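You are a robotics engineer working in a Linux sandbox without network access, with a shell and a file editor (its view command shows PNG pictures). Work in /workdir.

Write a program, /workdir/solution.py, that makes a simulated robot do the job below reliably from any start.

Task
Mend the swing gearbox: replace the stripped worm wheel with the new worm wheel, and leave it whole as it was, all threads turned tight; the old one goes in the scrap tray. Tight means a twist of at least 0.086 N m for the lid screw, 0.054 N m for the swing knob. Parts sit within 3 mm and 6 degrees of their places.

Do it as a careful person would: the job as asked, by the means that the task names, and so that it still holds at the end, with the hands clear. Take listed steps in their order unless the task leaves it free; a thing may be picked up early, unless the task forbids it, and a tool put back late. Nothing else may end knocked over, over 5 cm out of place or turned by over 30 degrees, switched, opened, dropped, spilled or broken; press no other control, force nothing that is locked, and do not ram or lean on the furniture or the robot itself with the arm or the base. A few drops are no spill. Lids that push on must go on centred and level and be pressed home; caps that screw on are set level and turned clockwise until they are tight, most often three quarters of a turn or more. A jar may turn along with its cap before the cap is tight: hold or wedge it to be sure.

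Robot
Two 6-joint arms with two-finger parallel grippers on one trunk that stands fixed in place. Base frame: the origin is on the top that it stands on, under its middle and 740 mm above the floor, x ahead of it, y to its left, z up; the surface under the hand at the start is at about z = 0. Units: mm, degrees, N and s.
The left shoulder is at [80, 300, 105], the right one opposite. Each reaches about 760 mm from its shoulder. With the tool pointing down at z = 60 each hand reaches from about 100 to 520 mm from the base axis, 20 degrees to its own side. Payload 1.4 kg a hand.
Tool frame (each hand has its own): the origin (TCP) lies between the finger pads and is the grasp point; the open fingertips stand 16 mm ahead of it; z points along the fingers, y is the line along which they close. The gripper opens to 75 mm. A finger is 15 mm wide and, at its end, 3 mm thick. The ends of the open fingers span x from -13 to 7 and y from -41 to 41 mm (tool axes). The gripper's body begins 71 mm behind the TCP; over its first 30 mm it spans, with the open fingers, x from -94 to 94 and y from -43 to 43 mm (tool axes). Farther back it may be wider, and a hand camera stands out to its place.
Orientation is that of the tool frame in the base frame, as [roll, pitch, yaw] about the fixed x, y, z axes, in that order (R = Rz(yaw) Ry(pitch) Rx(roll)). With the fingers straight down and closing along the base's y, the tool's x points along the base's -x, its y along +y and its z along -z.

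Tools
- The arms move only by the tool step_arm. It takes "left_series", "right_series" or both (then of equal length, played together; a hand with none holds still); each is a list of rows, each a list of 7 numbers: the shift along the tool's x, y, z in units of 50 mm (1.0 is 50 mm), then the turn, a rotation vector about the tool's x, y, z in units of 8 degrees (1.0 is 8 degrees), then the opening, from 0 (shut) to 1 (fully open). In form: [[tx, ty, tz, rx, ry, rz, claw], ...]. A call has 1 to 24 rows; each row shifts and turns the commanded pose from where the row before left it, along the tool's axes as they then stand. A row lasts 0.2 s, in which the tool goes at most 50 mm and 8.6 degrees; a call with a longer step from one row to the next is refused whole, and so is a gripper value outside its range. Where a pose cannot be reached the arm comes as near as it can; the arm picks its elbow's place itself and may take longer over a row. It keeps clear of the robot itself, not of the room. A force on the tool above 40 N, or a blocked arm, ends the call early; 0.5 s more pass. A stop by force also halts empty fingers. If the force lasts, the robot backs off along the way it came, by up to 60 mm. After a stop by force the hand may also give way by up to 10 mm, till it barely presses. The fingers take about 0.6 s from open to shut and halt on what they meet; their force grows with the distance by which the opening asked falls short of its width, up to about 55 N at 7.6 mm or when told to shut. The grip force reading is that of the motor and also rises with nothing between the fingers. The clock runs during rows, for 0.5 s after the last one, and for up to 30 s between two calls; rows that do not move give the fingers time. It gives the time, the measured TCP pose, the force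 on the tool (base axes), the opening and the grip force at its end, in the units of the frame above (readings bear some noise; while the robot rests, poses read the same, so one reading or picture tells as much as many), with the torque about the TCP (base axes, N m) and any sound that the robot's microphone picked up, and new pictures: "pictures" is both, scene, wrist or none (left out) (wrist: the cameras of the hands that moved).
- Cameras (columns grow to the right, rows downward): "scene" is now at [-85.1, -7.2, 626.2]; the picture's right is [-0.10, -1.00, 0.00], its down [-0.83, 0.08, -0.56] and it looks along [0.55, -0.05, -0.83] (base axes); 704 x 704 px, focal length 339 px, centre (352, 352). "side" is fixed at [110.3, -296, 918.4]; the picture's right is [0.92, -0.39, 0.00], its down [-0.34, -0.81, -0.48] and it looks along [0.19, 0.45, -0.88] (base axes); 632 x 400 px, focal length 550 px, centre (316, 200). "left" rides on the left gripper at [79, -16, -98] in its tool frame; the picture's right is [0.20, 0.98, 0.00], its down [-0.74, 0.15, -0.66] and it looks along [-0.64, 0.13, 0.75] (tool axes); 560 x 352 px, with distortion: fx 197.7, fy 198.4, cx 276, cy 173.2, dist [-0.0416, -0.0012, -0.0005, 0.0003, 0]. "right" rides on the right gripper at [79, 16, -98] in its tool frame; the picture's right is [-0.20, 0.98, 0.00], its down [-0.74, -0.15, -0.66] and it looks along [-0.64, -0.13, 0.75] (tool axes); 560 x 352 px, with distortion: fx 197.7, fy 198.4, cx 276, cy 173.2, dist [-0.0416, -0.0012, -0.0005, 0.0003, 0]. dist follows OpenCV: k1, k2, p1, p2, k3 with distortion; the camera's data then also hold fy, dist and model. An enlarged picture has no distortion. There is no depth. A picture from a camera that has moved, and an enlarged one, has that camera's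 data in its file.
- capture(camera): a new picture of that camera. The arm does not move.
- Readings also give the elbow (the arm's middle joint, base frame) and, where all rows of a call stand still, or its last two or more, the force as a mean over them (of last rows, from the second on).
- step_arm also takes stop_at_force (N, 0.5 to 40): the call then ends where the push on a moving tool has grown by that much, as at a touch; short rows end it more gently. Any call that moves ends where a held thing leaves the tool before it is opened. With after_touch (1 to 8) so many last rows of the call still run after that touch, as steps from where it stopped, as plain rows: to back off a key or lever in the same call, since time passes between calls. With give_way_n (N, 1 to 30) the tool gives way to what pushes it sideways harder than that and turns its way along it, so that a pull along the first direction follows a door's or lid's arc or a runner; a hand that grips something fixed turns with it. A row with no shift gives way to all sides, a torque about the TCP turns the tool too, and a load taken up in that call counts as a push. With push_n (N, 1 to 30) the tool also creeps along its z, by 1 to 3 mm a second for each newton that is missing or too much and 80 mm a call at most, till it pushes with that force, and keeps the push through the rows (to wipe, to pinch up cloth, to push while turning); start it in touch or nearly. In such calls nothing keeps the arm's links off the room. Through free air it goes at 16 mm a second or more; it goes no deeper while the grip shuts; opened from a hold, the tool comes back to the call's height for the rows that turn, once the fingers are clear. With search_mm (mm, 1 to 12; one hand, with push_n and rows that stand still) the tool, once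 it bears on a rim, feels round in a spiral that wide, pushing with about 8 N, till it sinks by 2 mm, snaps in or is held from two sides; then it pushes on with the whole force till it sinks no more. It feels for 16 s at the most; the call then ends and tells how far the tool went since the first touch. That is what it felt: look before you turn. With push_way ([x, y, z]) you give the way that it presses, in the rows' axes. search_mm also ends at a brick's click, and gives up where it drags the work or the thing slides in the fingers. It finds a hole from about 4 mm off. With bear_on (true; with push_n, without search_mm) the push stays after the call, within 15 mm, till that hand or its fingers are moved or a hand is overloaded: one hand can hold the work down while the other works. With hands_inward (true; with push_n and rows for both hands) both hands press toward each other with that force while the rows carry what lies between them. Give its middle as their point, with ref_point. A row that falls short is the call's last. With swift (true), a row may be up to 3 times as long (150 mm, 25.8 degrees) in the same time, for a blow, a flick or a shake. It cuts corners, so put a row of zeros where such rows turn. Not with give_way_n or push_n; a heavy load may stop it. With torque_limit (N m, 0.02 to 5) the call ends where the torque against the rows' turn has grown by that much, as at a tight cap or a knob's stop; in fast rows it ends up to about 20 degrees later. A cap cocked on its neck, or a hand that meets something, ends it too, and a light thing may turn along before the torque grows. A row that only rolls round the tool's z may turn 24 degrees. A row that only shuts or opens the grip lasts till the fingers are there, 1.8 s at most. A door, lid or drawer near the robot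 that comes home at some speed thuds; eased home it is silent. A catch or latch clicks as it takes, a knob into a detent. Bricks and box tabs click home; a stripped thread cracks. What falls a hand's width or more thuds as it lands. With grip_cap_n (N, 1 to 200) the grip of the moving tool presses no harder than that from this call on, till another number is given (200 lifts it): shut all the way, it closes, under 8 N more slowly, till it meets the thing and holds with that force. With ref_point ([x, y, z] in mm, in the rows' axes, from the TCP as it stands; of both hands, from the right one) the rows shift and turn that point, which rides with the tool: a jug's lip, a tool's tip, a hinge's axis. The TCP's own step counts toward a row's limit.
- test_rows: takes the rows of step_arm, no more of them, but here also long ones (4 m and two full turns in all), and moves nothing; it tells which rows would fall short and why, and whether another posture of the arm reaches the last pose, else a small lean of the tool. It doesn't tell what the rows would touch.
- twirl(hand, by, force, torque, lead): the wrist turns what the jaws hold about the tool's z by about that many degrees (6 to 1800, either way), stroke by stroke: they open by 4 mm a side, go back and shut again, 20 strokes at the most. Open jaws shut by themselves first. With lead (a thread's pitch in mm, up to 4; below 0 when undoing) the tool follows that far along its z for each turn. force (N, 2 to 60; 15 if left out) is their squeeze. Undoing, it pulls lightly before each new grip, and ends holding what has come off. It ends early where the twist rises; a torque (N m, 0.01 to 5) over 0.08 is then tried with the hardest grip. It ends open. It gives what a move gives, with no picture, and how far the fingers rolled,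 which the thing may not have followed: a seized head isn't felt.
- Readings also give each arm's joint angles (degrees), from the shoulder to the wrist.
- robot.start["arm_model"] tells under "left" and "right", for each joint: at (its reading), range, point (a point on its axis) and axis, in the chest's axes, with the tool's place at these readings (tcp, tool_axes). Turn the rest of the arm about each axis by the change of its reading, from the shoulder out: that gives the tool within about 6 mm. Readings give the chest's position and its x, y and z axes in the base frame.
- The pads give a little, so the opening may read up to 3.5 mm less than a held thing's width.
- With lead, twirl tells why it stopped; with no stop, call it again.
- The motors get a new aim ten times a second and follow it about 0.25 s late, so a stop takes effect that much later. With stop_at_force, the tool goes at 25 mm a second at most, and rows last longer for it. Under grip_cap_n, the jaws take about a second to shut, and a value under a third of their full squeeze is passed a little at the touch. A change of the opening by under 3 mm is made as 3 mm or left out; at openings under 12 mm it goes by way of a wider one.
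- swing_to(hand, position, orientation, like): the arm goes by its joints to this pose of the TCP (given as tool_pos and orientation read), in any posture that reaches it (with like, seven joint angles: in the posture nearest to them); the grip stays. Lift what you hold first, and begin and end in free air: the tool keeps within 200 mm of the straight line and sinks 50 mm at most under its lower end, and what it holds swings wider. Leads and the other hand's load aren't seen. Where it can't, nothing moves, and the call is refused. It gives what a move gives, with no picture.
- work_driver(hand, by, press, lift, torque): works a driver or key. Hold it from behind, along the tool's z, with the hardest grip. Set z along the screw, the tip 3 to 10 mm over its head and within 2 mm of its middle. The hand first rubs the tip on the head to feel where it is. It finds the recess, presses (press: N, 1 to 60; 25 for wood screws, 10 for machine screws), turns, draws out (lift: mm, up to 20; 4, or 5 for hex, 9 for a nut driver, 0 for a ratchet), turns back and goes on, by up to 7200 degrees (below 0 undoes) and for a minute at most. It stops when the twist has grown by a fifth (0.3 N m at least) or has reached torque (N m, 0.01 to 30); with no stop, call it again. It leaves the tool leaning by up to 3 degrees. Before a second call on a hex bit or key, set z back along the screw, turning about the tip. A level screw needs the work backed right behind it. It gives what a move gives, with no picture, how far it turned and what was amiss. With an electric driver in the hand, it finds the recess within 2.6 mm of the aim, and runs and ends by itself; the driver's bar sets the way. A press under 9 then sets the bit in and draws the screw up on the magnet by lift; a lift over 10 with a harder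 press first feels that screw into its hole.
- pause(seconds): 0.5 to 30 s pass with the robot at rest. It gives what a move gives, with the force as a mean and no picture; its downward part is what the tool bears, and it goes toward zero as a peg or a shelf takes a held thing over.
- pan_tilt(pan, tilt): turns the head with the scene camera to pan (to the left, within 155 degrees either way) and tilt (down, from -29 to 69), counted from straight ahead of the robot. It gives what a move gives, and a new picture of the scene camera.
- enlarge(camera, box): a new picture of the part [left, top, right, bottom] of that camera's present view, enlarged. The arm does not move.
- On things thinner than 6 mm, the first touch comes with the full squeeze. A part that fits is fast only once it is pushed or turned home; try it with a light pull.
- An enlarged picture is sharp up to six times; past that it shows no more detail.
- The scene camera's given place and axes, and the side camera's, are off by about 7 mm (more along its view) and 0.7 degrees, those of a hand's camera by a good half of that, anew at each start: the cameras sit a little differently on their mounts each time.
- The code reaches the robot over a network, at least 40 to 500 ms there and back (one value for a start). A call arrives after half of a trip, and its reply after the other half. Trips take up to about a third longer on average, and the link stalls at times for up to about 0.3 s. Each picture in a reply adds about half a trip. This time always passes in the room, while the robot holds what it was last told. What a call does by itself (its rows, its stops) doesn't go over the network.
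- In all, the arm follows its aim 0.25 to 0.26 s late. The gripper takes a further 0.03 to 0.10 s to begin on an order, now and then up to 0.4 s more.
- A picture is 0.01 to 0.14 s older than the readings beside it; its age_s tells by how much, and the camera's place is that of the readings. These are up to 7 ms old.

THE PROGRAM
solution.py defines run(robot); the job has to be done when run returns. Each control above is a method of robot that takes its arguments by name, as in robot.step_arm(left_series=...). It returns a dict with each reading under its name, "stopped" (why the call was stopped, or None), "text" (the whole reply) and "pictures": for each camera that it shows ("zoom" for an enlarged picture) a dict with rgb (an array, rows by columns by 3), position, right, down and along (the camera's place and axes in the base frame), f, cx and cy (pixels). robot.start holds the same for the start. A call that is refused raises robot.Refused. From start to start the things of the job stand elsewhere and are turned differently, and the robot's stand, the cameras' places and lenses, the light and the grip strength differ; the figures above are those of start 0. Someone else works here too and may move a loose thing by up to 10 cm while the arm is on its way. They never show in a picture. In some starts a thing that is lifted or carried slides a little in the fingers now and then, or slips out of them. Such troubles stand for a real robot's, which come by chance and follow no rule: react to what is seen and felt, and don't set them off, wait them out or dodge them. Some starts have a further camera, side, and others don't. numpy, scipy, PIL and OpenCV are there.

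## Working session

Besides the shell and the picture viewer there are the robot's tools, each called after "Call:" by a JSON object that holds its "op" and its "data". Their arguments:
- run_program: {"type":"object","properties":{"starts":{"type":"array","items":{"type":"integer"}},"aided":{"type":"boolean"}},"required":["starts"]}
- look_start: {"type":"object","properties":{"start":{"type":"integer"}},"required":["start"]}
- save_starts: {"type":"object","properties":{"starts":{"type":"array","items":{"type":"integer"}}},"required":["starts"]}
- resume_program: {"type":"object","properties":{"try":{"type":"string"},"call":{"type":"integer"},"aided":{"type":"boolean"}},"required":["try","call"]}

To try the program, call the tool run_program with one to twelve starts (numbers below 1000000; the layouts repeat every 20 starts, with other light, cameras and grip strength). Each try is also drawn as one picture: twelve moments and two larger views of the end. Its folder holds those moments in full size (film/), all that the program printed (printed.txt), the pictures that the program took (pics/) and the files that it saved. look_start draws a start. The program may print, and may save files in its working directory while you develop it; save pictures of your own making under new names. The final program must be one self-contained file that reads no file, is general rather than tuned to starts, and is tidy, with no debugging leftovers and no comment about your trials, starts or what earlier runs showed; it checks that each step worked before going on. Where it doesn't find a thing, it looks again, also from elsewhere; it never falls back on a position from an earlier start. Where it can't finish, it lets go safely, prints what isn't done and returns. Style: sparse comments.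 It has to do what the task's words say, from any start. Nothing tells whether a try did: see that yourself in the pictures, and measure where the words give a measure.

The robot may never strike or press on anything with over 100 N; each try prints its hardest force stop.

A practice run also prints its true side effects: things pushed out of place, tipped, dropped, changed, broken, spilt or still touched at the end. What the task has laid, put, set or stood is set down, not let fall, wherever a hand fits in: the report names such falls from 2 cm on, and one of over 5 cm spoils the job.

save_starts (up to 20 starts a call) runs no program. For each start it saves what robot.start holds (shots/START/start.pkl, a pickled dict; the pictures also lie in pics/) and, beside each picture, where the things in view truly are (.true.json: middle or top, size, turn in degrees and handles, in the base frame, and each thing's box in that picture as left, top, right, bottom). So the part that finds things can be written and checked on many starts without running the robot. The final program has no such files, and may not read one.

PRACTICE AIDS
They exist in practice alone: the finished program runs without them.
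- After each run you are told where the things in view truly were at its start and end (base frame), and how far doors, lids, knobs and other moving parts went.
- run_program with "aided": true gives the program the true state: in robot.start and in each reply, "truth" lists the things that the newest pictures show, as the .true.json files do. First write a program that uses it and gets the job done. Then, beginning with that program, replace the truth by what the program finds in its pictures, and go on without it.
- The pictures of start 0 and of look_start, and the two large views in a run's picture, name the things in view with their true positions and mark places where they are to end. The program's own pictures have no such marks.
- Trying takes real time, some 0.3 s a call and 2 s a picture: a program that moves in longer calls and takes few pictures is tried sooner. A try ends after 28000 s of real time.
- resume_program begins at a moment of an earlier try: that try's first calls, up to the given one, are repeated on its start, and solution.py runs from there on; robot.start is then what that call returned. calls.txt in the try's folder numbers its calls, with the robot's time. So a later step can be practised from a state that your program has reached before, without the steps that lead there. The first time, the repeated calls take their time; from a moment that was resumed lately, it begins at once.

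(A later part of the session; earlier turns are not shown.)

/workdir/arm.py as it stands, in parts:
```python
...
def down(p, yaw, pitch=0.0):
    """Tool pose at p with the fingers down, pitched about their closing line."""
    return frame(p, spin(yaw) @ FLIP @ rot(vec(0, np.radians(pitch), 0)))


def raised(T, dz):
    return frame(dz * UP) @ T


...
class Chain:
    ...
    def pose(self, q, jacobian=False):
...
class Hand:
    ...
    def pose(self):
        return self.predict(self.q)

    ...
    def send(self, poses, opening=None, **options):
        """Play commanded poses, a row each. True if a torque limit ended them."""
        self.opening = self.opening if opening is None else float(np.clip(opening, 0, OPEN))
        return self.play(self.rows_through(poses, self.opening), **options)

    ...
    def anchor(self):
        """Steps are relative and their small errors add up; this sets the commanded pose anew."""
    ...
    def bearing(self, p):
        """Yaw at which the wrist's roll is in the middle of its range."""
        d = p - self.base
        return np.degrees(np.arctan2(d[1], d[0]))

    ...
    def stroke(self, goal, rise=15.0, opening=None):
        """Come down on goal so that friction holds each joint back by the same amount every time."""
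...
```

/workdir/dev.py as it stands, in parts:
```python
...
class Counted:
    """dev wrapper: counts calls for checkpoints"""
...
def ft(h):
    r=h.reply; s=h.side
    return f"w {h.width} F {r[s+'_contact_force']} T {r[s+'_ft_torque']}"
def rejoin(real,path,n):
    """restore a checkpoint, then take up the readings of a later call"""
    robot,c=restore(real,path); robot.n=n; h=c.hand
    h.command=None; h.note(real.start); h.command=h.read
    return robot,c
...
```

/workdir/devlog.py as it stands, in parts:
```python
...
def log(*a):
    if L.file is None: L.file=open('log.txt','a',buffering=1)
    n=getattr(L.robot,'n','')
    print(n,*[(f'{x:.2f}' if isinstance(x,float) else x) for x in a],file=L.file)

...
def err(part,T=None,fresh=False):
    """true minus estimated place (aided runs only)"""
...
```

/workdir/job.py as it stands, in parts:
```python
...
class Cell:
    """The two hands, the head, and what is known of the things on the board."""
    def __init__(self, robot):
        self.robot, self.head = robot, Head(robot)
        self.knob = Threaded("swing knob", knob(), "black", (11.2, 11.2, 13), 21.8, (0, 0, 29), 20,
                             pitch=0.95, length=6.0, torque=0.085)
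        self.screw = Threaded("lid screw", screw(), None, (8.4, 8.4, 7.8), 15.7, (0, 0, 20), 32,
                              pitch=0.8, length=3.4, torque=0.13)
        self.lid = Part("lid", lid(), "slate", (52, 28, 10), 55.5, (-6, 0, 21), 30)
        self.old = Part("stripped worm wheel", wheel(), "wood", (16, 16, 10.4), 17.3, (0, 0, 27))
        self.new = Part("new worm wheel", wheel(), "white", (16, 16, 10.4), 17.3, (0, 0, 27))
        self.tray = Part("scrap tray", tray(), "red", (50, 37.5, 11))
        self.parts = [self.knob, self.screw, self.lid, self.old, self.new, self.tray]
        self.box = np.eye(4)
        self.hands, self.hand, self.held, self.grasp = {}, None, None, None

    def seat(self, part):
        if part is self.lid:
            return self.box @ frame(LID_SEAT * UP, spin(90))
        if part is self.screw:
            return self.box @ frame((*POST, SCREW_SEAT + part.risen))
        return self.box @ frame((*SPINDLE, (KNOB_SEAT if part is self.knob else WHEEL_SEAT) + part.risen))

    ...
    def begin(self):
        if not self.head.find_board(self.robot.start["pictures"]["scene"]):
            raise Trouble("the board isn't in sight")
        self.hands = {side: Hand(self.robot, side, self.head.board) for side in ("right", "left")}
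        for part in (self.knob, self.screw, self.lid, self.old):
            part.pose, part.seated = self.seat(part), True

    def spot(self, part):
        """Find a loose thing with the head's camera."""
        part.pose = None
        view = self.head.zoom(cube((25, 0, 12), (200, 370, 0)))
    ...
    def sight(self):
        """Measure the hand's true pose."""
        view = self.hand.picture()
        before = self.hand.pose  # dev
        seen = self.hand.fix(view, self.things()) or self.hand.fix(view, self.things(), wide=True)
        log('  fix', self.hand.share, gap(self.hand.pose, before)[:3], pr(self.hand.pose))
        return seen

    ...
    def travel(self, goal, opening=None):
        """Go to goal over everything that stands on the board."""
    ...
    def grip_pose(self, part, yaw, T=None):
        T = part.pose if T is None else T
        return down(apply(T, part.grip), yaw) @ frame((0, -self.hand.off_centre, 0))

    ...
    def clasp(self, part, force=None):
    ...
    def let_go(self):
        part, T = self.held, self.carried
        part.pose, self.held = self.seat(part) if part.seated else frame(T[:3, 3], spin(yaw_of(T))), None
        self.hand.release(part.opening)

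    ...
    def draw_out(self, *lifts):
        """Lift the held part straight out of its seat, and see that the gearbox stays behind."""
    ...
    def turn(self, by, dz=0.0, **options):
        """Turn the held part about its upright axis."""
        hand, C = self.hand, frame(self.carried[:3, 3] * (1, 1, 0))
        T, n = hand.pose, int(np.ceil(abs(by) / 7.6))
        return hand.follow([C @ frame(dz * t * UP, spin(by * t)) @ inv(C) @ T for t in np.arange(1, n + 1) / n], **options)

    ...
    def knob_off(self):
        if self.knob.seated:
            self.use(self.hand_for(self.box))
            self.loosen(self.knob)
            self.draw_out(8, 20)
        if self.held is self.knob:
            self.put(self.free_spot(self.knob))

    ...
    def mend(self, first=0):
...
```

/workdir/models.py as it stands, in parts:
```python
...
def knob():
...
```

View /workdir/runs/040_start7/film.png

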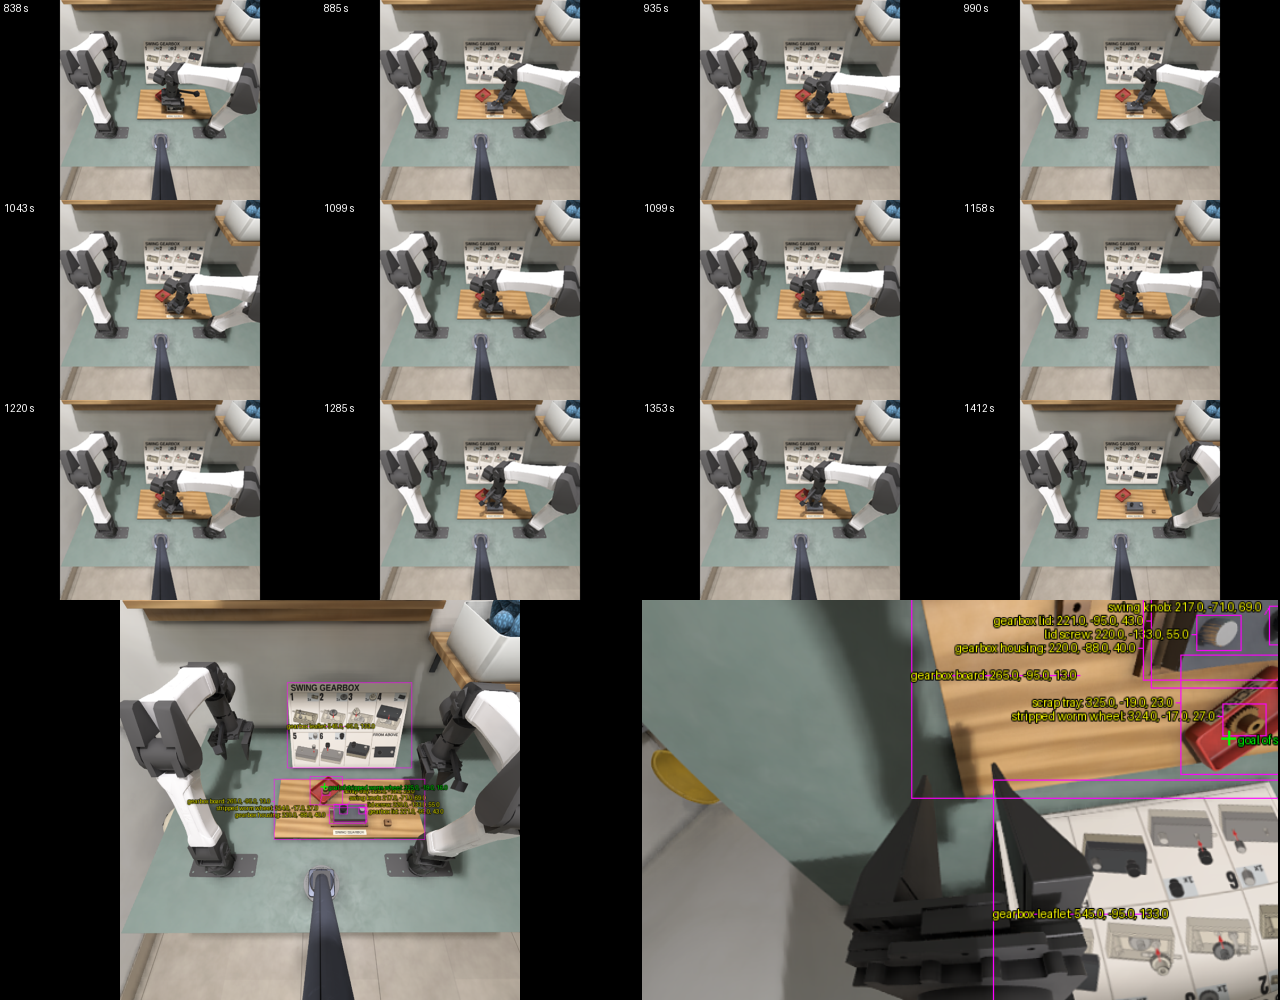

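```bash
cd /workdir && cat > solution.py <<'EOF'
import sys
sys.path.insert(0,'/workdir')
from job import *
from dev import *
def run(real):
    robot,c=rejoin(real,'040_start7/ck_0702_knob_on.pkl',861); h=c.hand
    c.knob.seated=True; c.knob.risen=0; c.knob.pose=c.seat(c.knob); h.opening=h.width
    h.anchor(); c.sight()
    for part,forces in ((c.knob,(12,20,20,26,32,40,50,200)),(c.screw,(32,32,40,50))):
        yaw=h.bearing(part.pose[:3,3])+60
        g=c.grip_pose(part,yaw); c.travel(raised(g,20),part.opening); h.stroke(g,10); h.stroke(g,10); c.sight()
        h.send([h.command],part.opening); 
        T=h.pose; h.go(down(T[:3,3],yaw-30)); log('free',ft(h))
        for f in forces:
            h.go(raised(g,8)); h.stroke(g,6); c.clasp(part,f); a=err(part,c.seat(part),True); c.turn(-45); t1=h.reply['right_ft_torque'][2]; c.turn(-15); t2=h.reply['right_ft_torque'][2]
            c.let_go(); log('F',f,a[-12:],'->',err(part,c.seat(part),True),t1,t2)
EOF
```

```text
(no output)
```

Call:
{"op": "resume_program", "data": {"try": "040_start7", "call": 861, "aided": true}}

```text
start 7: the program ran to its end; ended at 1606 s after 142 calls; force stops 0; side effects: none; picture: runs/041_start7/film.png
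truly, at the start (base frame, mm): new worm wheel middle [192.0, 71.0, 23.0], turned -81.0 degrees; gearbox lid middle [220.0, -95.0, 43.0], turned -90.0 degrees; lid screw middle [220.0, -133.0, 55.0], turned -90.0 degrees; swing knob middle [217.0, -71.0, 69.0], turned -90.0 degrees; scrap top [325.0, -19.0, 16.0], turned -46.0 degrees; gearbox leaflet middle [545.0, -95.0, 133.0], turned -90.0 degrees; gearbox board middle [265.0, -95.0, 13.0], turned -90.0 degrees; gearbox housing middle [220.0, -88.0, 40.0], turned -90.0 degrees; scrap tray middle [325.0, -19.0, 23.0], turned -46.0 degrees
truly, at the end (base frame, mm): gearbox lid middle [220.0, -95.0, 43.0], turned -91.0 degrees; lid screw middle [220.0, -133.0, 55.0], turned -71.0 degrees; swing knob middle [217.0, -71.0, 69.0], turned 84.0 degrees; stripped worm wheel middle [324.0, -17.0, 27.0], turned -96.0 degrees; scrap top [325.0, -19.0, 16.0], turned -46.0 degrees; gearbox housing middle [220.0, -88.0, 40.0], turned -90.0 degrees; gearbox board middle [265.0, -95.0, 13.0], turned -90.0 degrees; scrap tray middle [325.0, -19.0, 23.0], turned -46.0 degrees; gearbox leaflet middle [545.0, -95.0, 133.0], turned -90.0 degrees
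```

```bash
cd /workdir && cat runs/041_start7/log.txt | grep -v "  fix" | cut -c1-230
```

```text
873 free w 40.0 F [-3.2, -4.1, -1.6] T [0.02, -0.03, 0.06]
877   clasp swing knob 22.00 13.80 [-3.12 22.59 84.98] lean [-0.08  0.04] yaw 114.8
883 F 12  0. ] y85 t0 -> | err [-0.1 -0.1  0. ] y84 t0 0.16 0.29
887   clasp swing knob 22.00 17.70 [-3.48 23.99 86.17] lean [-0.09 -0.08] yaw 115.0
893 F 20  0. ] y84 t0 -> | err [-0.1 -0.1  0. ] y84 t0 0.20 0.39
897   clasp swing knob 22.00 15.90 [-4.32 23.35 84.39] lean [0.07 0.15] yaw 115.1
903 F 20  0. ] y84 t0 -> | err [-0.1 -0.1  0. ] y84 t0 0.20 0.39
907   clasp swing knob 22.00 22.50 [-3.99 23.99 84.82] lean [-0.17  0.09] yaw 114.8
913 F 26  0. ] y84 t0 -> | err [-0.1 -0.1  0. ] y84 t0 0.23 0.55
917   clasp swing knob 22.00 28.10 [-4.07 24.24 84.63] lean [ 0.2  -0.17] yaw 115.4
923 F 32  0. ] y84 t0 -> | err [-0.1 -0.1  0. ] y84 t0 0.23 0.58
927   clasp swing knob 22.00 34.50 [-2.66 22.14 85.48] lean [-0.25  0.2 ] yaw 115.1
933 F 40  0. ] y84 t0 -> | err [-0.1 -0.1  0. ] y84 t0 0.21 0.53
937   clasp swing knob 21.60 43.00 [-4.4  24.23 85.27] lean [-0.1  0. ] yaw 115.1
943 F 50  0. ] y84 t0 -> | err [-0.1 -0.1  0. ] y84 t0 0.34 0.65
947   clasp swing knob 21.40 56.90 [-3.26 22.63 84.95] lean [ 0.03 -0.09] yaw 114.8
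953 F 200  0. ] y84 t0 -> | err [-0.1 -0.1  0. ] y84 t0 0.37 0.83
963 free w 34.1 F [-5.2, -2.3, -2.4] T [0.02, -0.01, 0.08]
967   clasp lid screw 15.60 27.50 [  0.5  -39.47  72.51] lean [0.01 0.32] yaw 105.1
973 F 32 0.1] y-53 t0 -> | err [-0.5 -0.1  0.1] y-59 t0 0.23 0.14
977   clasp lid screw 15.40 28.90 [  0.31 -38.96  71.71] lean [0.05 0.22] yaw 105.1
983 F 32 0.1] y-59 t0 -> | err [-0.5 -0.1  0.1] y-60 t0 0.23 0.17
987   clasp lid screw 15.30 38.00 [ -1.49 -37.23  72.47] lean [-0.17 -0.06] yaw 105.7
993 F 40 0.1] y-60 t0 -> | err [-0.5 -0.1  0.1] y-65 t0 0.31 0.19
997   clasp lid screw 15.30 47.50 [ -1.98 -36.75  73.56] lean [ 0.09 -0.15] yaw 105.5
1003 F 50 0.1] y-65 t0 -> | err [-0.5 -0.1  0.1] y-71 t0 0.33 0.35
```

```bash
cd /workdir && python3 - <<'EOF'
s=open('job.py').read()
s=s.replace("torque=0.085)","torque=0.11)").replace("(0, 0, 20), 32,\n                              pitch=0.8, length=3.4, torque=0.13)","(0, 0, 20), 40,\n                              pitch=0.8, length=3.4, torque=0.15)")
s=s.replace('''            part.pose, part.seated = self.seat(part), True

    def spot''','''            part.pose, part.seated = self.seat(part), True
        for part in (self.tray, self.new):
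            self.spot(part)

    def spot''')
s=s.replace('''            self.draw_out(8, 20)
        if self.held is self.knob:''','''            self.draw_out(8, 20)
        if self.held is self.knob:''')
open('job.py','w').write(s)
EOF
cat > solution.py <<'EOF'
import sys
sys.path.insert(0,'/workdir')
import cv2; cv2.setNumThreads(1)
from job import *
from dev import *
def run(real):
    robot=Counted(real); c=Cell(robot); robot.cell=c
    try:
        c.begin(); c.mend(); print('done')
    except Trouble as t:
        print('FAILED',t); log('FAILED',t)
EOF
mkdir -p snap/b1 && cp vis.py models.py arm.py survey.py job.py dev.py devlog.py snap/b1/; df -h . | tail -1; free -g | head -2
```

```text
/dev/vda        252G  3.7G   78G   5% /
               total        used        free      shared  buff/cache   available
Mem:               3           0           3           0           0           3
```

Call:
{"op": "run_program", "data": {"starts": [0,1,2,3,4,6,8,9,10,11,13,14], "aided": true}}

```text
start 0: the program ran to its end; ended at 1 s after 3 calls; force stops 0; side effects: none; picture: runs/042_start0/film.png
truly, at the start (base frame, mm): new worm wheel middle [198.0, -11.0, 23.0], turned 170.0 degrees; gearbox lid middle [270.0, 5.0, 43.0], turned -90.0 degrees; lid screw middle [270.0, -33.0, 55.0], turned -90.0 degrees; swing knob middle [267.0, 29.0, 69.0], turned -90.0 degrees; scrap top [373.0, 68.0, 16.0], turned 143.0 degrees; scrap tray middle [373.0, 68.0, 23.0], turned 143.0 degrees; gearbox housing middle [270.0, 12.0, 40.0], turned -90.0 degrees; gearbox board middle [315.0, 5.0, 13.0], turned -90.0 degrees; gearbox leaflet middle [595.0, 5.0, 133.0], turned -90.0 degrees
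truly, at the end (base frame, mm): new worm wheel middle [198.0, -11.0, 23.0], turned 170.0 degrees; gearbox lid middle [270.0, 5.0, 43.0], turned -90.0 degrees; lid screw middle [270.0, -33.0, 55.0], turned -90.0 degrees; swing knob middle [267.0, 29.0, 69.0], turned -90.0 degrees; scrap top [373.0, 68.0, 16.0], turned 143.0 degrees; scrap tray middle [373.0, 68.0, 23.0], turned 143.0 degrees; gearbox housing middle [270.0, 12.0, 40.0], turned -90.0 degrees; gearbox board middle [315.0, 5.0, 13.0], turned -90.0 degrees; gearbox leaflet middle [595.0, 5.0, 133.0], turned -90.0 degrees
FAILED the scrap tray isn't in sight

start 1: the program ran to its end; ended at 1 s after 4 calls; force stops 0; side effects: none; picture: runs/042_start1/film.png
truly, at the start (base frame, mm): new worm wheel middle [303.0, 138.0, 23.0], turned -99.0 degrees; gearbox lid middle [270.0, -95.0, 43.0], turned -90.0 degrees; lid screw middle [270.0, -133.0, 55.0], turned -90.0 degrees; swing knob middle [267.0, -71.0, 69.0], turned -90.0 degrees; scrap top [373.0, -34.0, 16.0], turned -31.0 degrees; gearbox board middle [315.0, -95.0, 13.0], turned -90.0 degrees; gearbox housing middle [270.0, -88.0, 40.0], turned -90.0 degrees; gearbox leaflet middle [595.0, -95.0, 133.0], turned -90.0 degrees; scrap tray middle [373.0, -34.0, 23.0], turned -31.0 degrees
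truly, at the end (base frame, mm): new worm wheel middle [303.0, 138.0, 23.0], turned -99.0 degrees; gearbox lid middle [270.0, -95.0, 43.0], turned -90.0 degrees; lid screw middle [270.0, -133.0, 55.0], turned -90.0 degrees; swing knob middle [267.0, -71.0, 69.0], turned -90.0 degrees; scrap top [373.0, -34.0, 16.0], turned -31.0 degrees; gearbox board middle [315.0, -95.0, 13.0], turned -90.0 degrees; gearbox housing middle [270.0, -88.0, 40.0], turned -90.0 degrees; gearbox leaflet middle [595.0, -95.0, 133.0], turned -90.0 degrees; scrap tray middle [373.0, -34.0, 23.0], turned -31.0 degrees
FAILED the scrap tray isn't in sight

start 2: the program ran to its end; ended at 1369 s after 746 calls; force stops 0; side effects: none; picture: runs/042_start2/film.png
truly, at the start (base frame, mm): new worm wheel middle [285.0, 116.0, 23.0], turned 59.0 degrees; gearbox lid middle [270.0, -95.0, 43.0], turned -90.0 degrees; lid screw middle [270.0, -133.0, 55.0], turned -90.0 degrees; swing knob middle [267.0, -71.0, 69.0], turned -90.0 degrees; scrap top [373.0, -77.0, 16.0], turned -112.0 degrees; scrap tray middle [373.0, -77.0, 23.0], turned -112.0 degrees; gearbox board middle [315.0, -95.0, 13.0], turned -90.0 degrees; gearbox housing middle [270.0, -88.0, 40.0], turned -90.0 degrees; gearbox leaflet middle [595.0, -95.0, 133.0], turned -90.0 degrees
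truly, at the end (base frame, mm): crank gear middle [267.0, -95.0, 27.0], turned -93.0 degrees; new worm wheel middle [268.0, -71.0, 37.0], turned 42.0 degrees; gearbox lid middle [271.0, -95.0, 43.0], turned -90.0 degrees; lid screw middle [270.0, -133.0, 55.0], turned -107.0 degrees; swing knob middle [267.0, -71.0, 69.0], turned -90.0 degrees; stripped worm wheel middle [374.0, -78.0, 27.0], turned -103.0 degrees; scrap top [373.0, -77.0, 16.0], turned -112.0 degrees; gearbox housing middle [270.0, -88.0, 40.0], turned -90.0 degrees; gearbox board middle [315.0, -95.0, 13.0], turned -90.0 degrees; scrap tray middle [373.0, -77.0, 23.0], turned -112.0 degrees; gearbox leaflet middle [595.0, -95.0, 133.0], turned -90.0 degrees
done

start 3: the program ran to its end; ended at 697 s after 341 calls; force stops 0; side effects: none; picture: runs/042_start3/film.png
truly, at the start (base frame, mm): new worm wheel middle [251.0, 86.0, 23.0], turned -56.0 degrees; gearbox lid middle [220.0, -45.0, 43.0], turned -90.0 degrees; lid screw middle [220.0, -83.0, 55.0], turned -90.0 degrees; swing knob middle [217.0, -21.0, 69.0], turned -90.0 degrees; scrap top [325.0, 125.0, 16.0], turned -90.0 degrees; scrap tray middle [325.0, 125.0, 23.0], turned -90.0 degrees; gearbox leaflet middle [545.0, -45.0, 133.0], turned -90.0 degrees; gearbox board middle [265.0, -45.0, 13.0], turned -90.0 degrees; gearbox housing middle [220.0, -38.0, 40.0], turned -90.0 degrees
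truly, at the end (base frame, mm): crank gear middle [218.0, -46.0, 27.0], turned -91.0 degrees; new worm wheel middle [251.0, 86.0, 23.0], turned -56.0 degrees; gearbox lid middle [291.0, -214.0, 22.0], turned -114.0 degrees; lid screw middle [276.0, -249.0, 35.0], turned -111.0 degrees; swing knob middle [319.0, -55.0, 25.0], turned 164.0 degrees; stripped worm wheel middle [278.0, 283.0, 13.0], turned -139.0 degrees; scrap top [325.0, 125.0, 16.0], turned -90.0 degrees; scrap tray middle [325.0, 125.0, 23.0], turned -90.0 degrees; gearbox housing middle [220.0, -39.0, 40.0], turned -90.0 degrees; gearbox board middle [265.0, -45.0, 13.0], turned -90.0 degrees; gearbox leaflet middle [545.0, -45.0, 133.0], turned -90.0 degrees
FAILED gave up

start 4: the program ran to its end; ended at 1442 s after 682 calls; force stops 0; side effects: none; picture: runs/042_start4/film.png
truly, at the start (base frame, mm): new worm wheel middle [262.0, -40.0, 23.0], turned 175.0 degrees; gearbox lid middle [270.0, -145.0, 43.0], turned -90.0 degrees; lid screw middle [270.0, -183.0, 55.0], turned -90.0 degrees; swing knob middle [267.0, -121.0, 69.0], turned -90.0 degrees; scrap top [375.0, 25.0, 16.0], turned -90.0 degrees; gearbox board middle [315.0, -145.0, 13.0], turned -90.0 degrees; gearbox housing middle [270.0, -138.0, 40.0], turned -90.0 degrees; gearbox leaflet middle [595.0, -145.0, 133.0], turned -90.0 degrees; scrap tray middle [375.0, 25.0, 23.0], turned -90.0 degrees
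truly, at the end (base frame, mm): new worm wheel middle [267.0, -121.0, 37.0], turned 159.0 degrees; gearbox lid middle [270.0, -145.0, 43.0], turned -90.0 degrees; lid screw middle [271.0, -183.0, 55.0], turned -100.0 degrees; swing knob middle [267.0, -121.0, 69.0], turned -94.0 degrees; stripped worm wheel middle [376.0, 23.0, 27.0], turned -26.0 degrees; scrap top [375.0, 25.0, 16.0], turned -90.0 degrees; gearbox housing middle [270.0, -138.0, 40.0], turned -90.0 degrees; gearbox board middle [315.0, -145.0, 13.0], turned -90.0 degrees; scrap tray middle [375.0, 25.0, 23.0], turned -90.0 degrees; gearbox leaflet middle [595.0, -145.0, 133.0], turned -90.0 degrees
done

start 6: the program ran to its end; ended at 1233 s after 712 calls; force stops 0; side effects: none; picture: runs/042_start6/film.png
truly, at the start (base frame, mm): new worm wheel middle [166.0, 93.0, 23.0], turned 161.0 degrees; gearbox lid middle [220.0, -45.0, 43.0], turned -90.0 degrees; lid screw middle [220.0, -83.0, 55.0], turned -90.0 degrees; swing knob middle [217.0, -21.0, 69.0], turned -90.0 degrees; scrap top [325.0, 125.0, 16.0], turned -90.0 degrees; scrap tray middle [325.0, 125.0, 23.0], turned -90.0 degrees; gearbox leaflet middle [545.0, -45.0, 133.0], turned -90.0 degrees; gearbox board middle [265.0, -45.0, 13.0], turned -90.0 degrees; gearbox housing middle [220.0, -38.0, 40.0], turned -90.0 degrees
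truly, at the end (base frame, mm): crank gear middle [217.0, -46.0, 27.0], turned -89.0 degrees; new worm wheel middle [218.0, -21.0, 37.0], turned 160.0 degrees; gearbox lid middle [220.0, -45.0, 43.0], turned -90.0 degrees; lid screw middle [221.0, -83.0, 55.0], turned -95.0 degrees; swing knob middle [218.0, -21.0, 69.0], turned -92.0 degrees; stripped worm wheel middle [326.0, 126.0, 27.0], turned -58.0 degrees; scrap top [325.0, 125.0, 16.0], turned -90.0 degrees; scrap tray middle [325.0, 125.0, 23.0], turned -90.0 degrees; gearbox housing middle [221.0, -38.0, 40.0], turned -90.0 degrees; gearbox board middle [265.0, -45.0, 13.0], turned -90.0 degrees; gearbox leaflet middle [545.0, -45.0, 133.0], turned -90.0 degrees
done

start 8: the program ran to its end; ended at 1180 s after 657 calls; force stops 0; side effects: none; picture: runs/042_start8/film.png
truly, at the start (base frame, mm): new worm wheel middle [291.0, -105.0, 23.0], turned 173.0 degrees; gearbox lid middle [220.0, -45.0, 43.0], turned -90.0 degrees; lid screw middle [220.0, -83.0, 55.0], turned -90.0 degrees; swing knob middle [217.0, -21.0, 69.0], turned -90.0 degrees; scrap top [321.0, 74.0, 16.0], turned -106.0 degrees; gearbox leaflet middle [545.0, -45.0, 133.0], turned -90.0 degrees; gearbox board middle [265.0, -45.0, 13.0], turned -90.0 degrees; scrap tray middle [321.0, 74.0, 23.0], turned -106.0 degrees; gearbox housing middle [220.0, -38.0, 40.0], turned -90.0 degrees
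truly, at the end (base frame, mm): crank gear middle [217.0, -45.0, 27.0], turned -90.0 degrees; new worm wheel middle [218.0, -21.0, 37.0], turned -166.0 degrees; gearbox lid middle [221.0, -45.0, 43.0], turned -90.0 degrees; lid screw middle [221.0, -83.0, 55.0], turned -100.0 degrees; swing knob middle [217.0, -21.0, 69.0], turned -95.0 degrees; stripped worm wheel middle [319.0, 73.0, 27.0], turned -66.0 degrees; scrap top [321.0, 74.0, 16.0], turned -106.0 degrees; gearbox housing middle [220.0, -38.0, 40.0], turned -90.0 degrees; gearbox board middle [265.0, -45.0, 13.0], turned -90.0 degrees; scrap tray middle [321.0, 74.0, 23.0], turned -106.0 degrees; gearbox leaflet middle [545.0, -45.0, 133.0], turned -90.0 degrees
FAILED the right arm was stopped (stopped in row 20 (right hand): the arm was blocked (forearm on something outside); the commanded pose is now the measured one)

start 9: the program ran to its end; ended at 1 s after 3 calls; force stops 0; side effects: none; picture: runs/042_start9/film.png
truly, at the start (base frame, mm): new worm wheel middle [223.0, -33.0, 23.0], turned -128.0 degrees; gearbox lid middle [270.0, -145.0, 43.0], turned -90.0 degrees; lid screw middle [270.0, -183.0, 55.0], turned -90.0 degrees; swing knob middle [267.0, -121.0, 69.0], turned -90.0 degrees; scrap top [371.0, 1.0, 16.0], turned 70.0 degrees; gearbox board middle [315.0, -145.0, 13.0], turned -90.0 degrees; gearbox housing middle [270.0, -138.0, 40.0], turned -90.0 degrees; gearbox leaflet middle [595.0, -145.0, 133.0], turned -90.0 degrees; scrap tray middle [371.0, 1.0, 23.0], turned 70.0 degrees
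truly, at the end (base frame, mm): new worm wheel middle [223.0, -33.0, 23.0], turned -128.0 degrees; gearbox lid middle [270.0, -145.0, 43.0], turned -90.0 degrees; lid screw middle [270.0, -183.0, 55.0], turned -90.0 degrees; swing knob middle [267.0, -121.0, 69.0], turned -90.0 degrees; scrap top [371.0, 1.0, 16.0], turned 70.0 degrees; gearbox board middle [315.0, -145.0, 13.0], turned -90.0 degrees; gearbox housing middle [270.0, -138.0, 40.0], turned -90.0 degrees; gearbox leaflet middle [595.0, -145.0, 133.0], turned -90.0 degrees; scrap tray middle [371.0, 1.0, 23.0], turned 70.0 degrees
FAILED the scrap tray isn't in sight

start 10: the program ran to its end; ended at 930 s after 534 calls; force stops 0; side effects: none; picture: runs/042_start10/film.png
truly, at the start (base frame, mm): new worm wheel middle [304.0, -100.0, 23.0], turned -173.0 degrees; gearbox lid middle [220.0, -45.0, 43.0], turned -90.0 degrees; lid screw middle [220.0, -83.0, 55.0], turned -90.0 degrees; swing knob middle [217.0, -21.0, 69.0], turned -90.0 degrees; scrap top [325.0, 125.0, 16.0], turned -90.0 degrees; scrap tray middle [325.0, 125.0, 23.0], turned -90.0 degrees; gearbox leaflet middle [545.0, -45.0, 133.0], turned -90.0 degrees; gearbox board middle [265.0, -45.0, 13.0], turned -90.0 degrees; gearbox housing middle [220.0, -38.0, 40.0], turned -90.0 degrees
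truly, at the end (base frame, mm): crank gear middle [219.0, -48.0, 27.0], turned -37.0 degrees; new worm wheel middle [218.0, -23.0, 37.0], turned -118.0 degrees; gearbox lid middle [222.0, -47.0, 43.0], turned -86.0 degrees; lid screw middle [225.0, -85.0, 55.0], turned -111.0 degrees; swing knob middle [272.0, -169.0, 24.0], turned 164.0 degrees; stripped worm wheel middle [319.0, 126.0, 27.0], turned -57.0 degrees; scrap top [321.0, 127.0, 16.0], turned -88.0 degrees; scrap tray middle [321.0, 127.0, 23.0], turned -88.0 degrees; gearbox housing middle [222.0, -40.0, 40.0], turned -86.0 degrees; gearbox board middle [267.0, -44.0, 13.0], turned -87.0 degrees; gearbox leaflet middle [545.0, -45.0, 133.0], turned -90.0 degrees
FAILED gave up

start 11: the program ran to its end; ended at 1243 s after 704 calls; force stops 0; side effects: none; picture: runs/042_start11/film.png
truly, at the start (base frame, mm): new worm wheel middle [200.0, 3.0, 23.0], turned 131.0 degrees; gearbox lid middle [270.0, -45.0, 43.0], turned -90.0 degrees; lid screw middle [270.0, -83.0, 55.0], turned -90.0 degrees; swing knob middle [267.0, -21.0, 69.0], turned -90.0 degrees; scrap top [375.0, 125.0, 16.0], turned -90.0 degrees; scrap tray middle [375.0, 125.0, 23.0], turned -90.0 degrees; gearbox board middle [315.0, -45.0, 13.0], turned -90.0 degrees; gearbox housing middle [270.0, -38.0, 40.0], turned -90.0 degrees; gearbox leaflet middle [595.0, -45.0, 133.0], turned -90.0 degrees
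truly, at the end (base frame, mm): crank gear middle [268.0, -45.0, 27.0], turned -89.0 degrees; new worm wheel middle [267.0, -21.0, 37.0], turned 137.0 degrees; gearbox lid middle [270.0, -45.0, 43.0], turned -90.0 degrees; lid screw middle [270.0, -83.0, 55.0], turned -97.0 degrees; swing knob middle [267.0, -21.0, 69.0], turned -92.0 degrees; stripped worm wheel middle [373.0, 130.0, 27.0], turned -62.0 degrees; scrap top [375.0, 122.0, 16.0], turned -90.0 degrees; scrap tray middle [375.0, 122.0, 23.0], turned -90.0 degrees; gearbox housing middle [270.0, -38.0, 40.0], turned -90.0 degrees; gearbox board middle [315.0, -45.0, 13.0], turned -90.0 degrees; gearbox leaflet middle [595.0, -45.0, 133.0], turned -90.0 degrees
done

start 13: the program ran to its end; ended at 1062 s after 747 calls; force stops 0; side effects: gb wheel is still touched; picture: runs/042_start13/film.png
truly, at the start (base frame, mm): new worm wheel middle [229.0, 131.0, 23.0], turned -104.0 degrees; gearbox lid middle [270.0, -95.0, 43.0], turned -90.0 degrees; lid screw middle [270.0, -133.0, 55.0], turned -90.0 degrees; swing knob middle [267.0, -71.0, 69.0], turned -90.0 degrees; scrap top [375.0, 75.0, 16.0], turned -90.0 degrees; scrap tray middle [375.0, 75.0, 23.0], turned -90.0 degrees; gearbox board middle [315.0, -95.0, 13.0], turned -90.0 degrees; gearbox housing middle [270.0, -88.0, 40.0], turned -90.0 degrees; gearbox leaflet middle [595.0, -95.0, 133.0], turned -90.0 degrees
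truly, at the end (base frame, mm): crank gear middle [267.0, -96.0, 27.0], turned -90.0 degrees; new worm wheel middle [270.0, -72.0, 97.0], turned -65.0 degrees; gearbox lid middle [360.0, -235.0, 22.0], turned -169.0 degrees; lid screw middle [323.0, -242.0, 35.0], turned -175.0 degrees; swing knob middle [370.0, -95.0, 25.0], turned 168.0 degrees; stripped worm wheel middle [377.0, 76.0, 27.0], turned -64.0 degrees; scrap top [375.0, 75.0, 16.0], turned -90.0 degrees; gearbox housing middle [270.0, -89.0, 40.0], turned -90.0 degrees; gearbox board middle [315.0, -95.0, 13.0], turned -90.0 degrees; scrap tray middle [375.0, 75.0, 23.0], turned -90.0 degrees; gearbox leaflet middle [595.0, -95.0, 133.0], turned -90.0 degrees
FAILED gave up

start 14: the program ran to its end; ended at 1431 s after 767 calls; force stops 0; side effects: none; picture: runs/042_start14/film.png
truly, at the start (base frame, mm): new worm wheel middle [283.0, -150.0, 23.0], turned 168.0 degrees; gearbox lid middle [220.0, -45.0, 43.0], turned -90.0 degrees; lid screw middle [220.0, -83.0, 55.0], turned -90.0 degrees; swing knob middle [217.0, -21.0, 69.0], turned -90.0 degrees; scrap top [325.0, 125.0, 16.0], turned -90.0 degrees; scrap tray middle [325.0, 125.0, 23.0], turned -90.0 degrees; gearbox leaflet middle [544.0, -70.0, 133.0], turned -87.0 degrees; gearbox board middle [265.0, -45.0, 13.0], turned -90.0 degrees; gearbox housing middle [220.0, -38.0, 40.0], turned -90.0 degrees
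truly, at the end (base frame, mm): crank gear middle [217.0, -45.0, 27.0], turned -90.0 degrees; new worm wheel middle [217.0, -21.0, 37.0], turned -162.0 degrees; gearbox lid middle [220.0, -45.0, 43.0], turned -90.0 degrees; lid screw middle [220.0, -83.0, 55.0], turned 14.0 degrees; swing knob middle [217.0, -21.0, 69.0], turned -91.0 degrees; stripped worm wheel middle [324.0, 127.0, 27.0], turned -59.0 degrees; scrap top [325.0, 125.0, 16.0], turned -90.0 degrees; scrap tray middle [325.0, 125.0, 23.0], turned -90.0 degrees; gearbox housing middle [220.0, -38.0, 40.0], turned -90.0 degrees; gearbox board middle [265.0, -45.0, 13.0], turned -90.0 degrees; gearbox leaflet middle [544.0, -70.0, 133.0], turned -87.0 degrees
done
```

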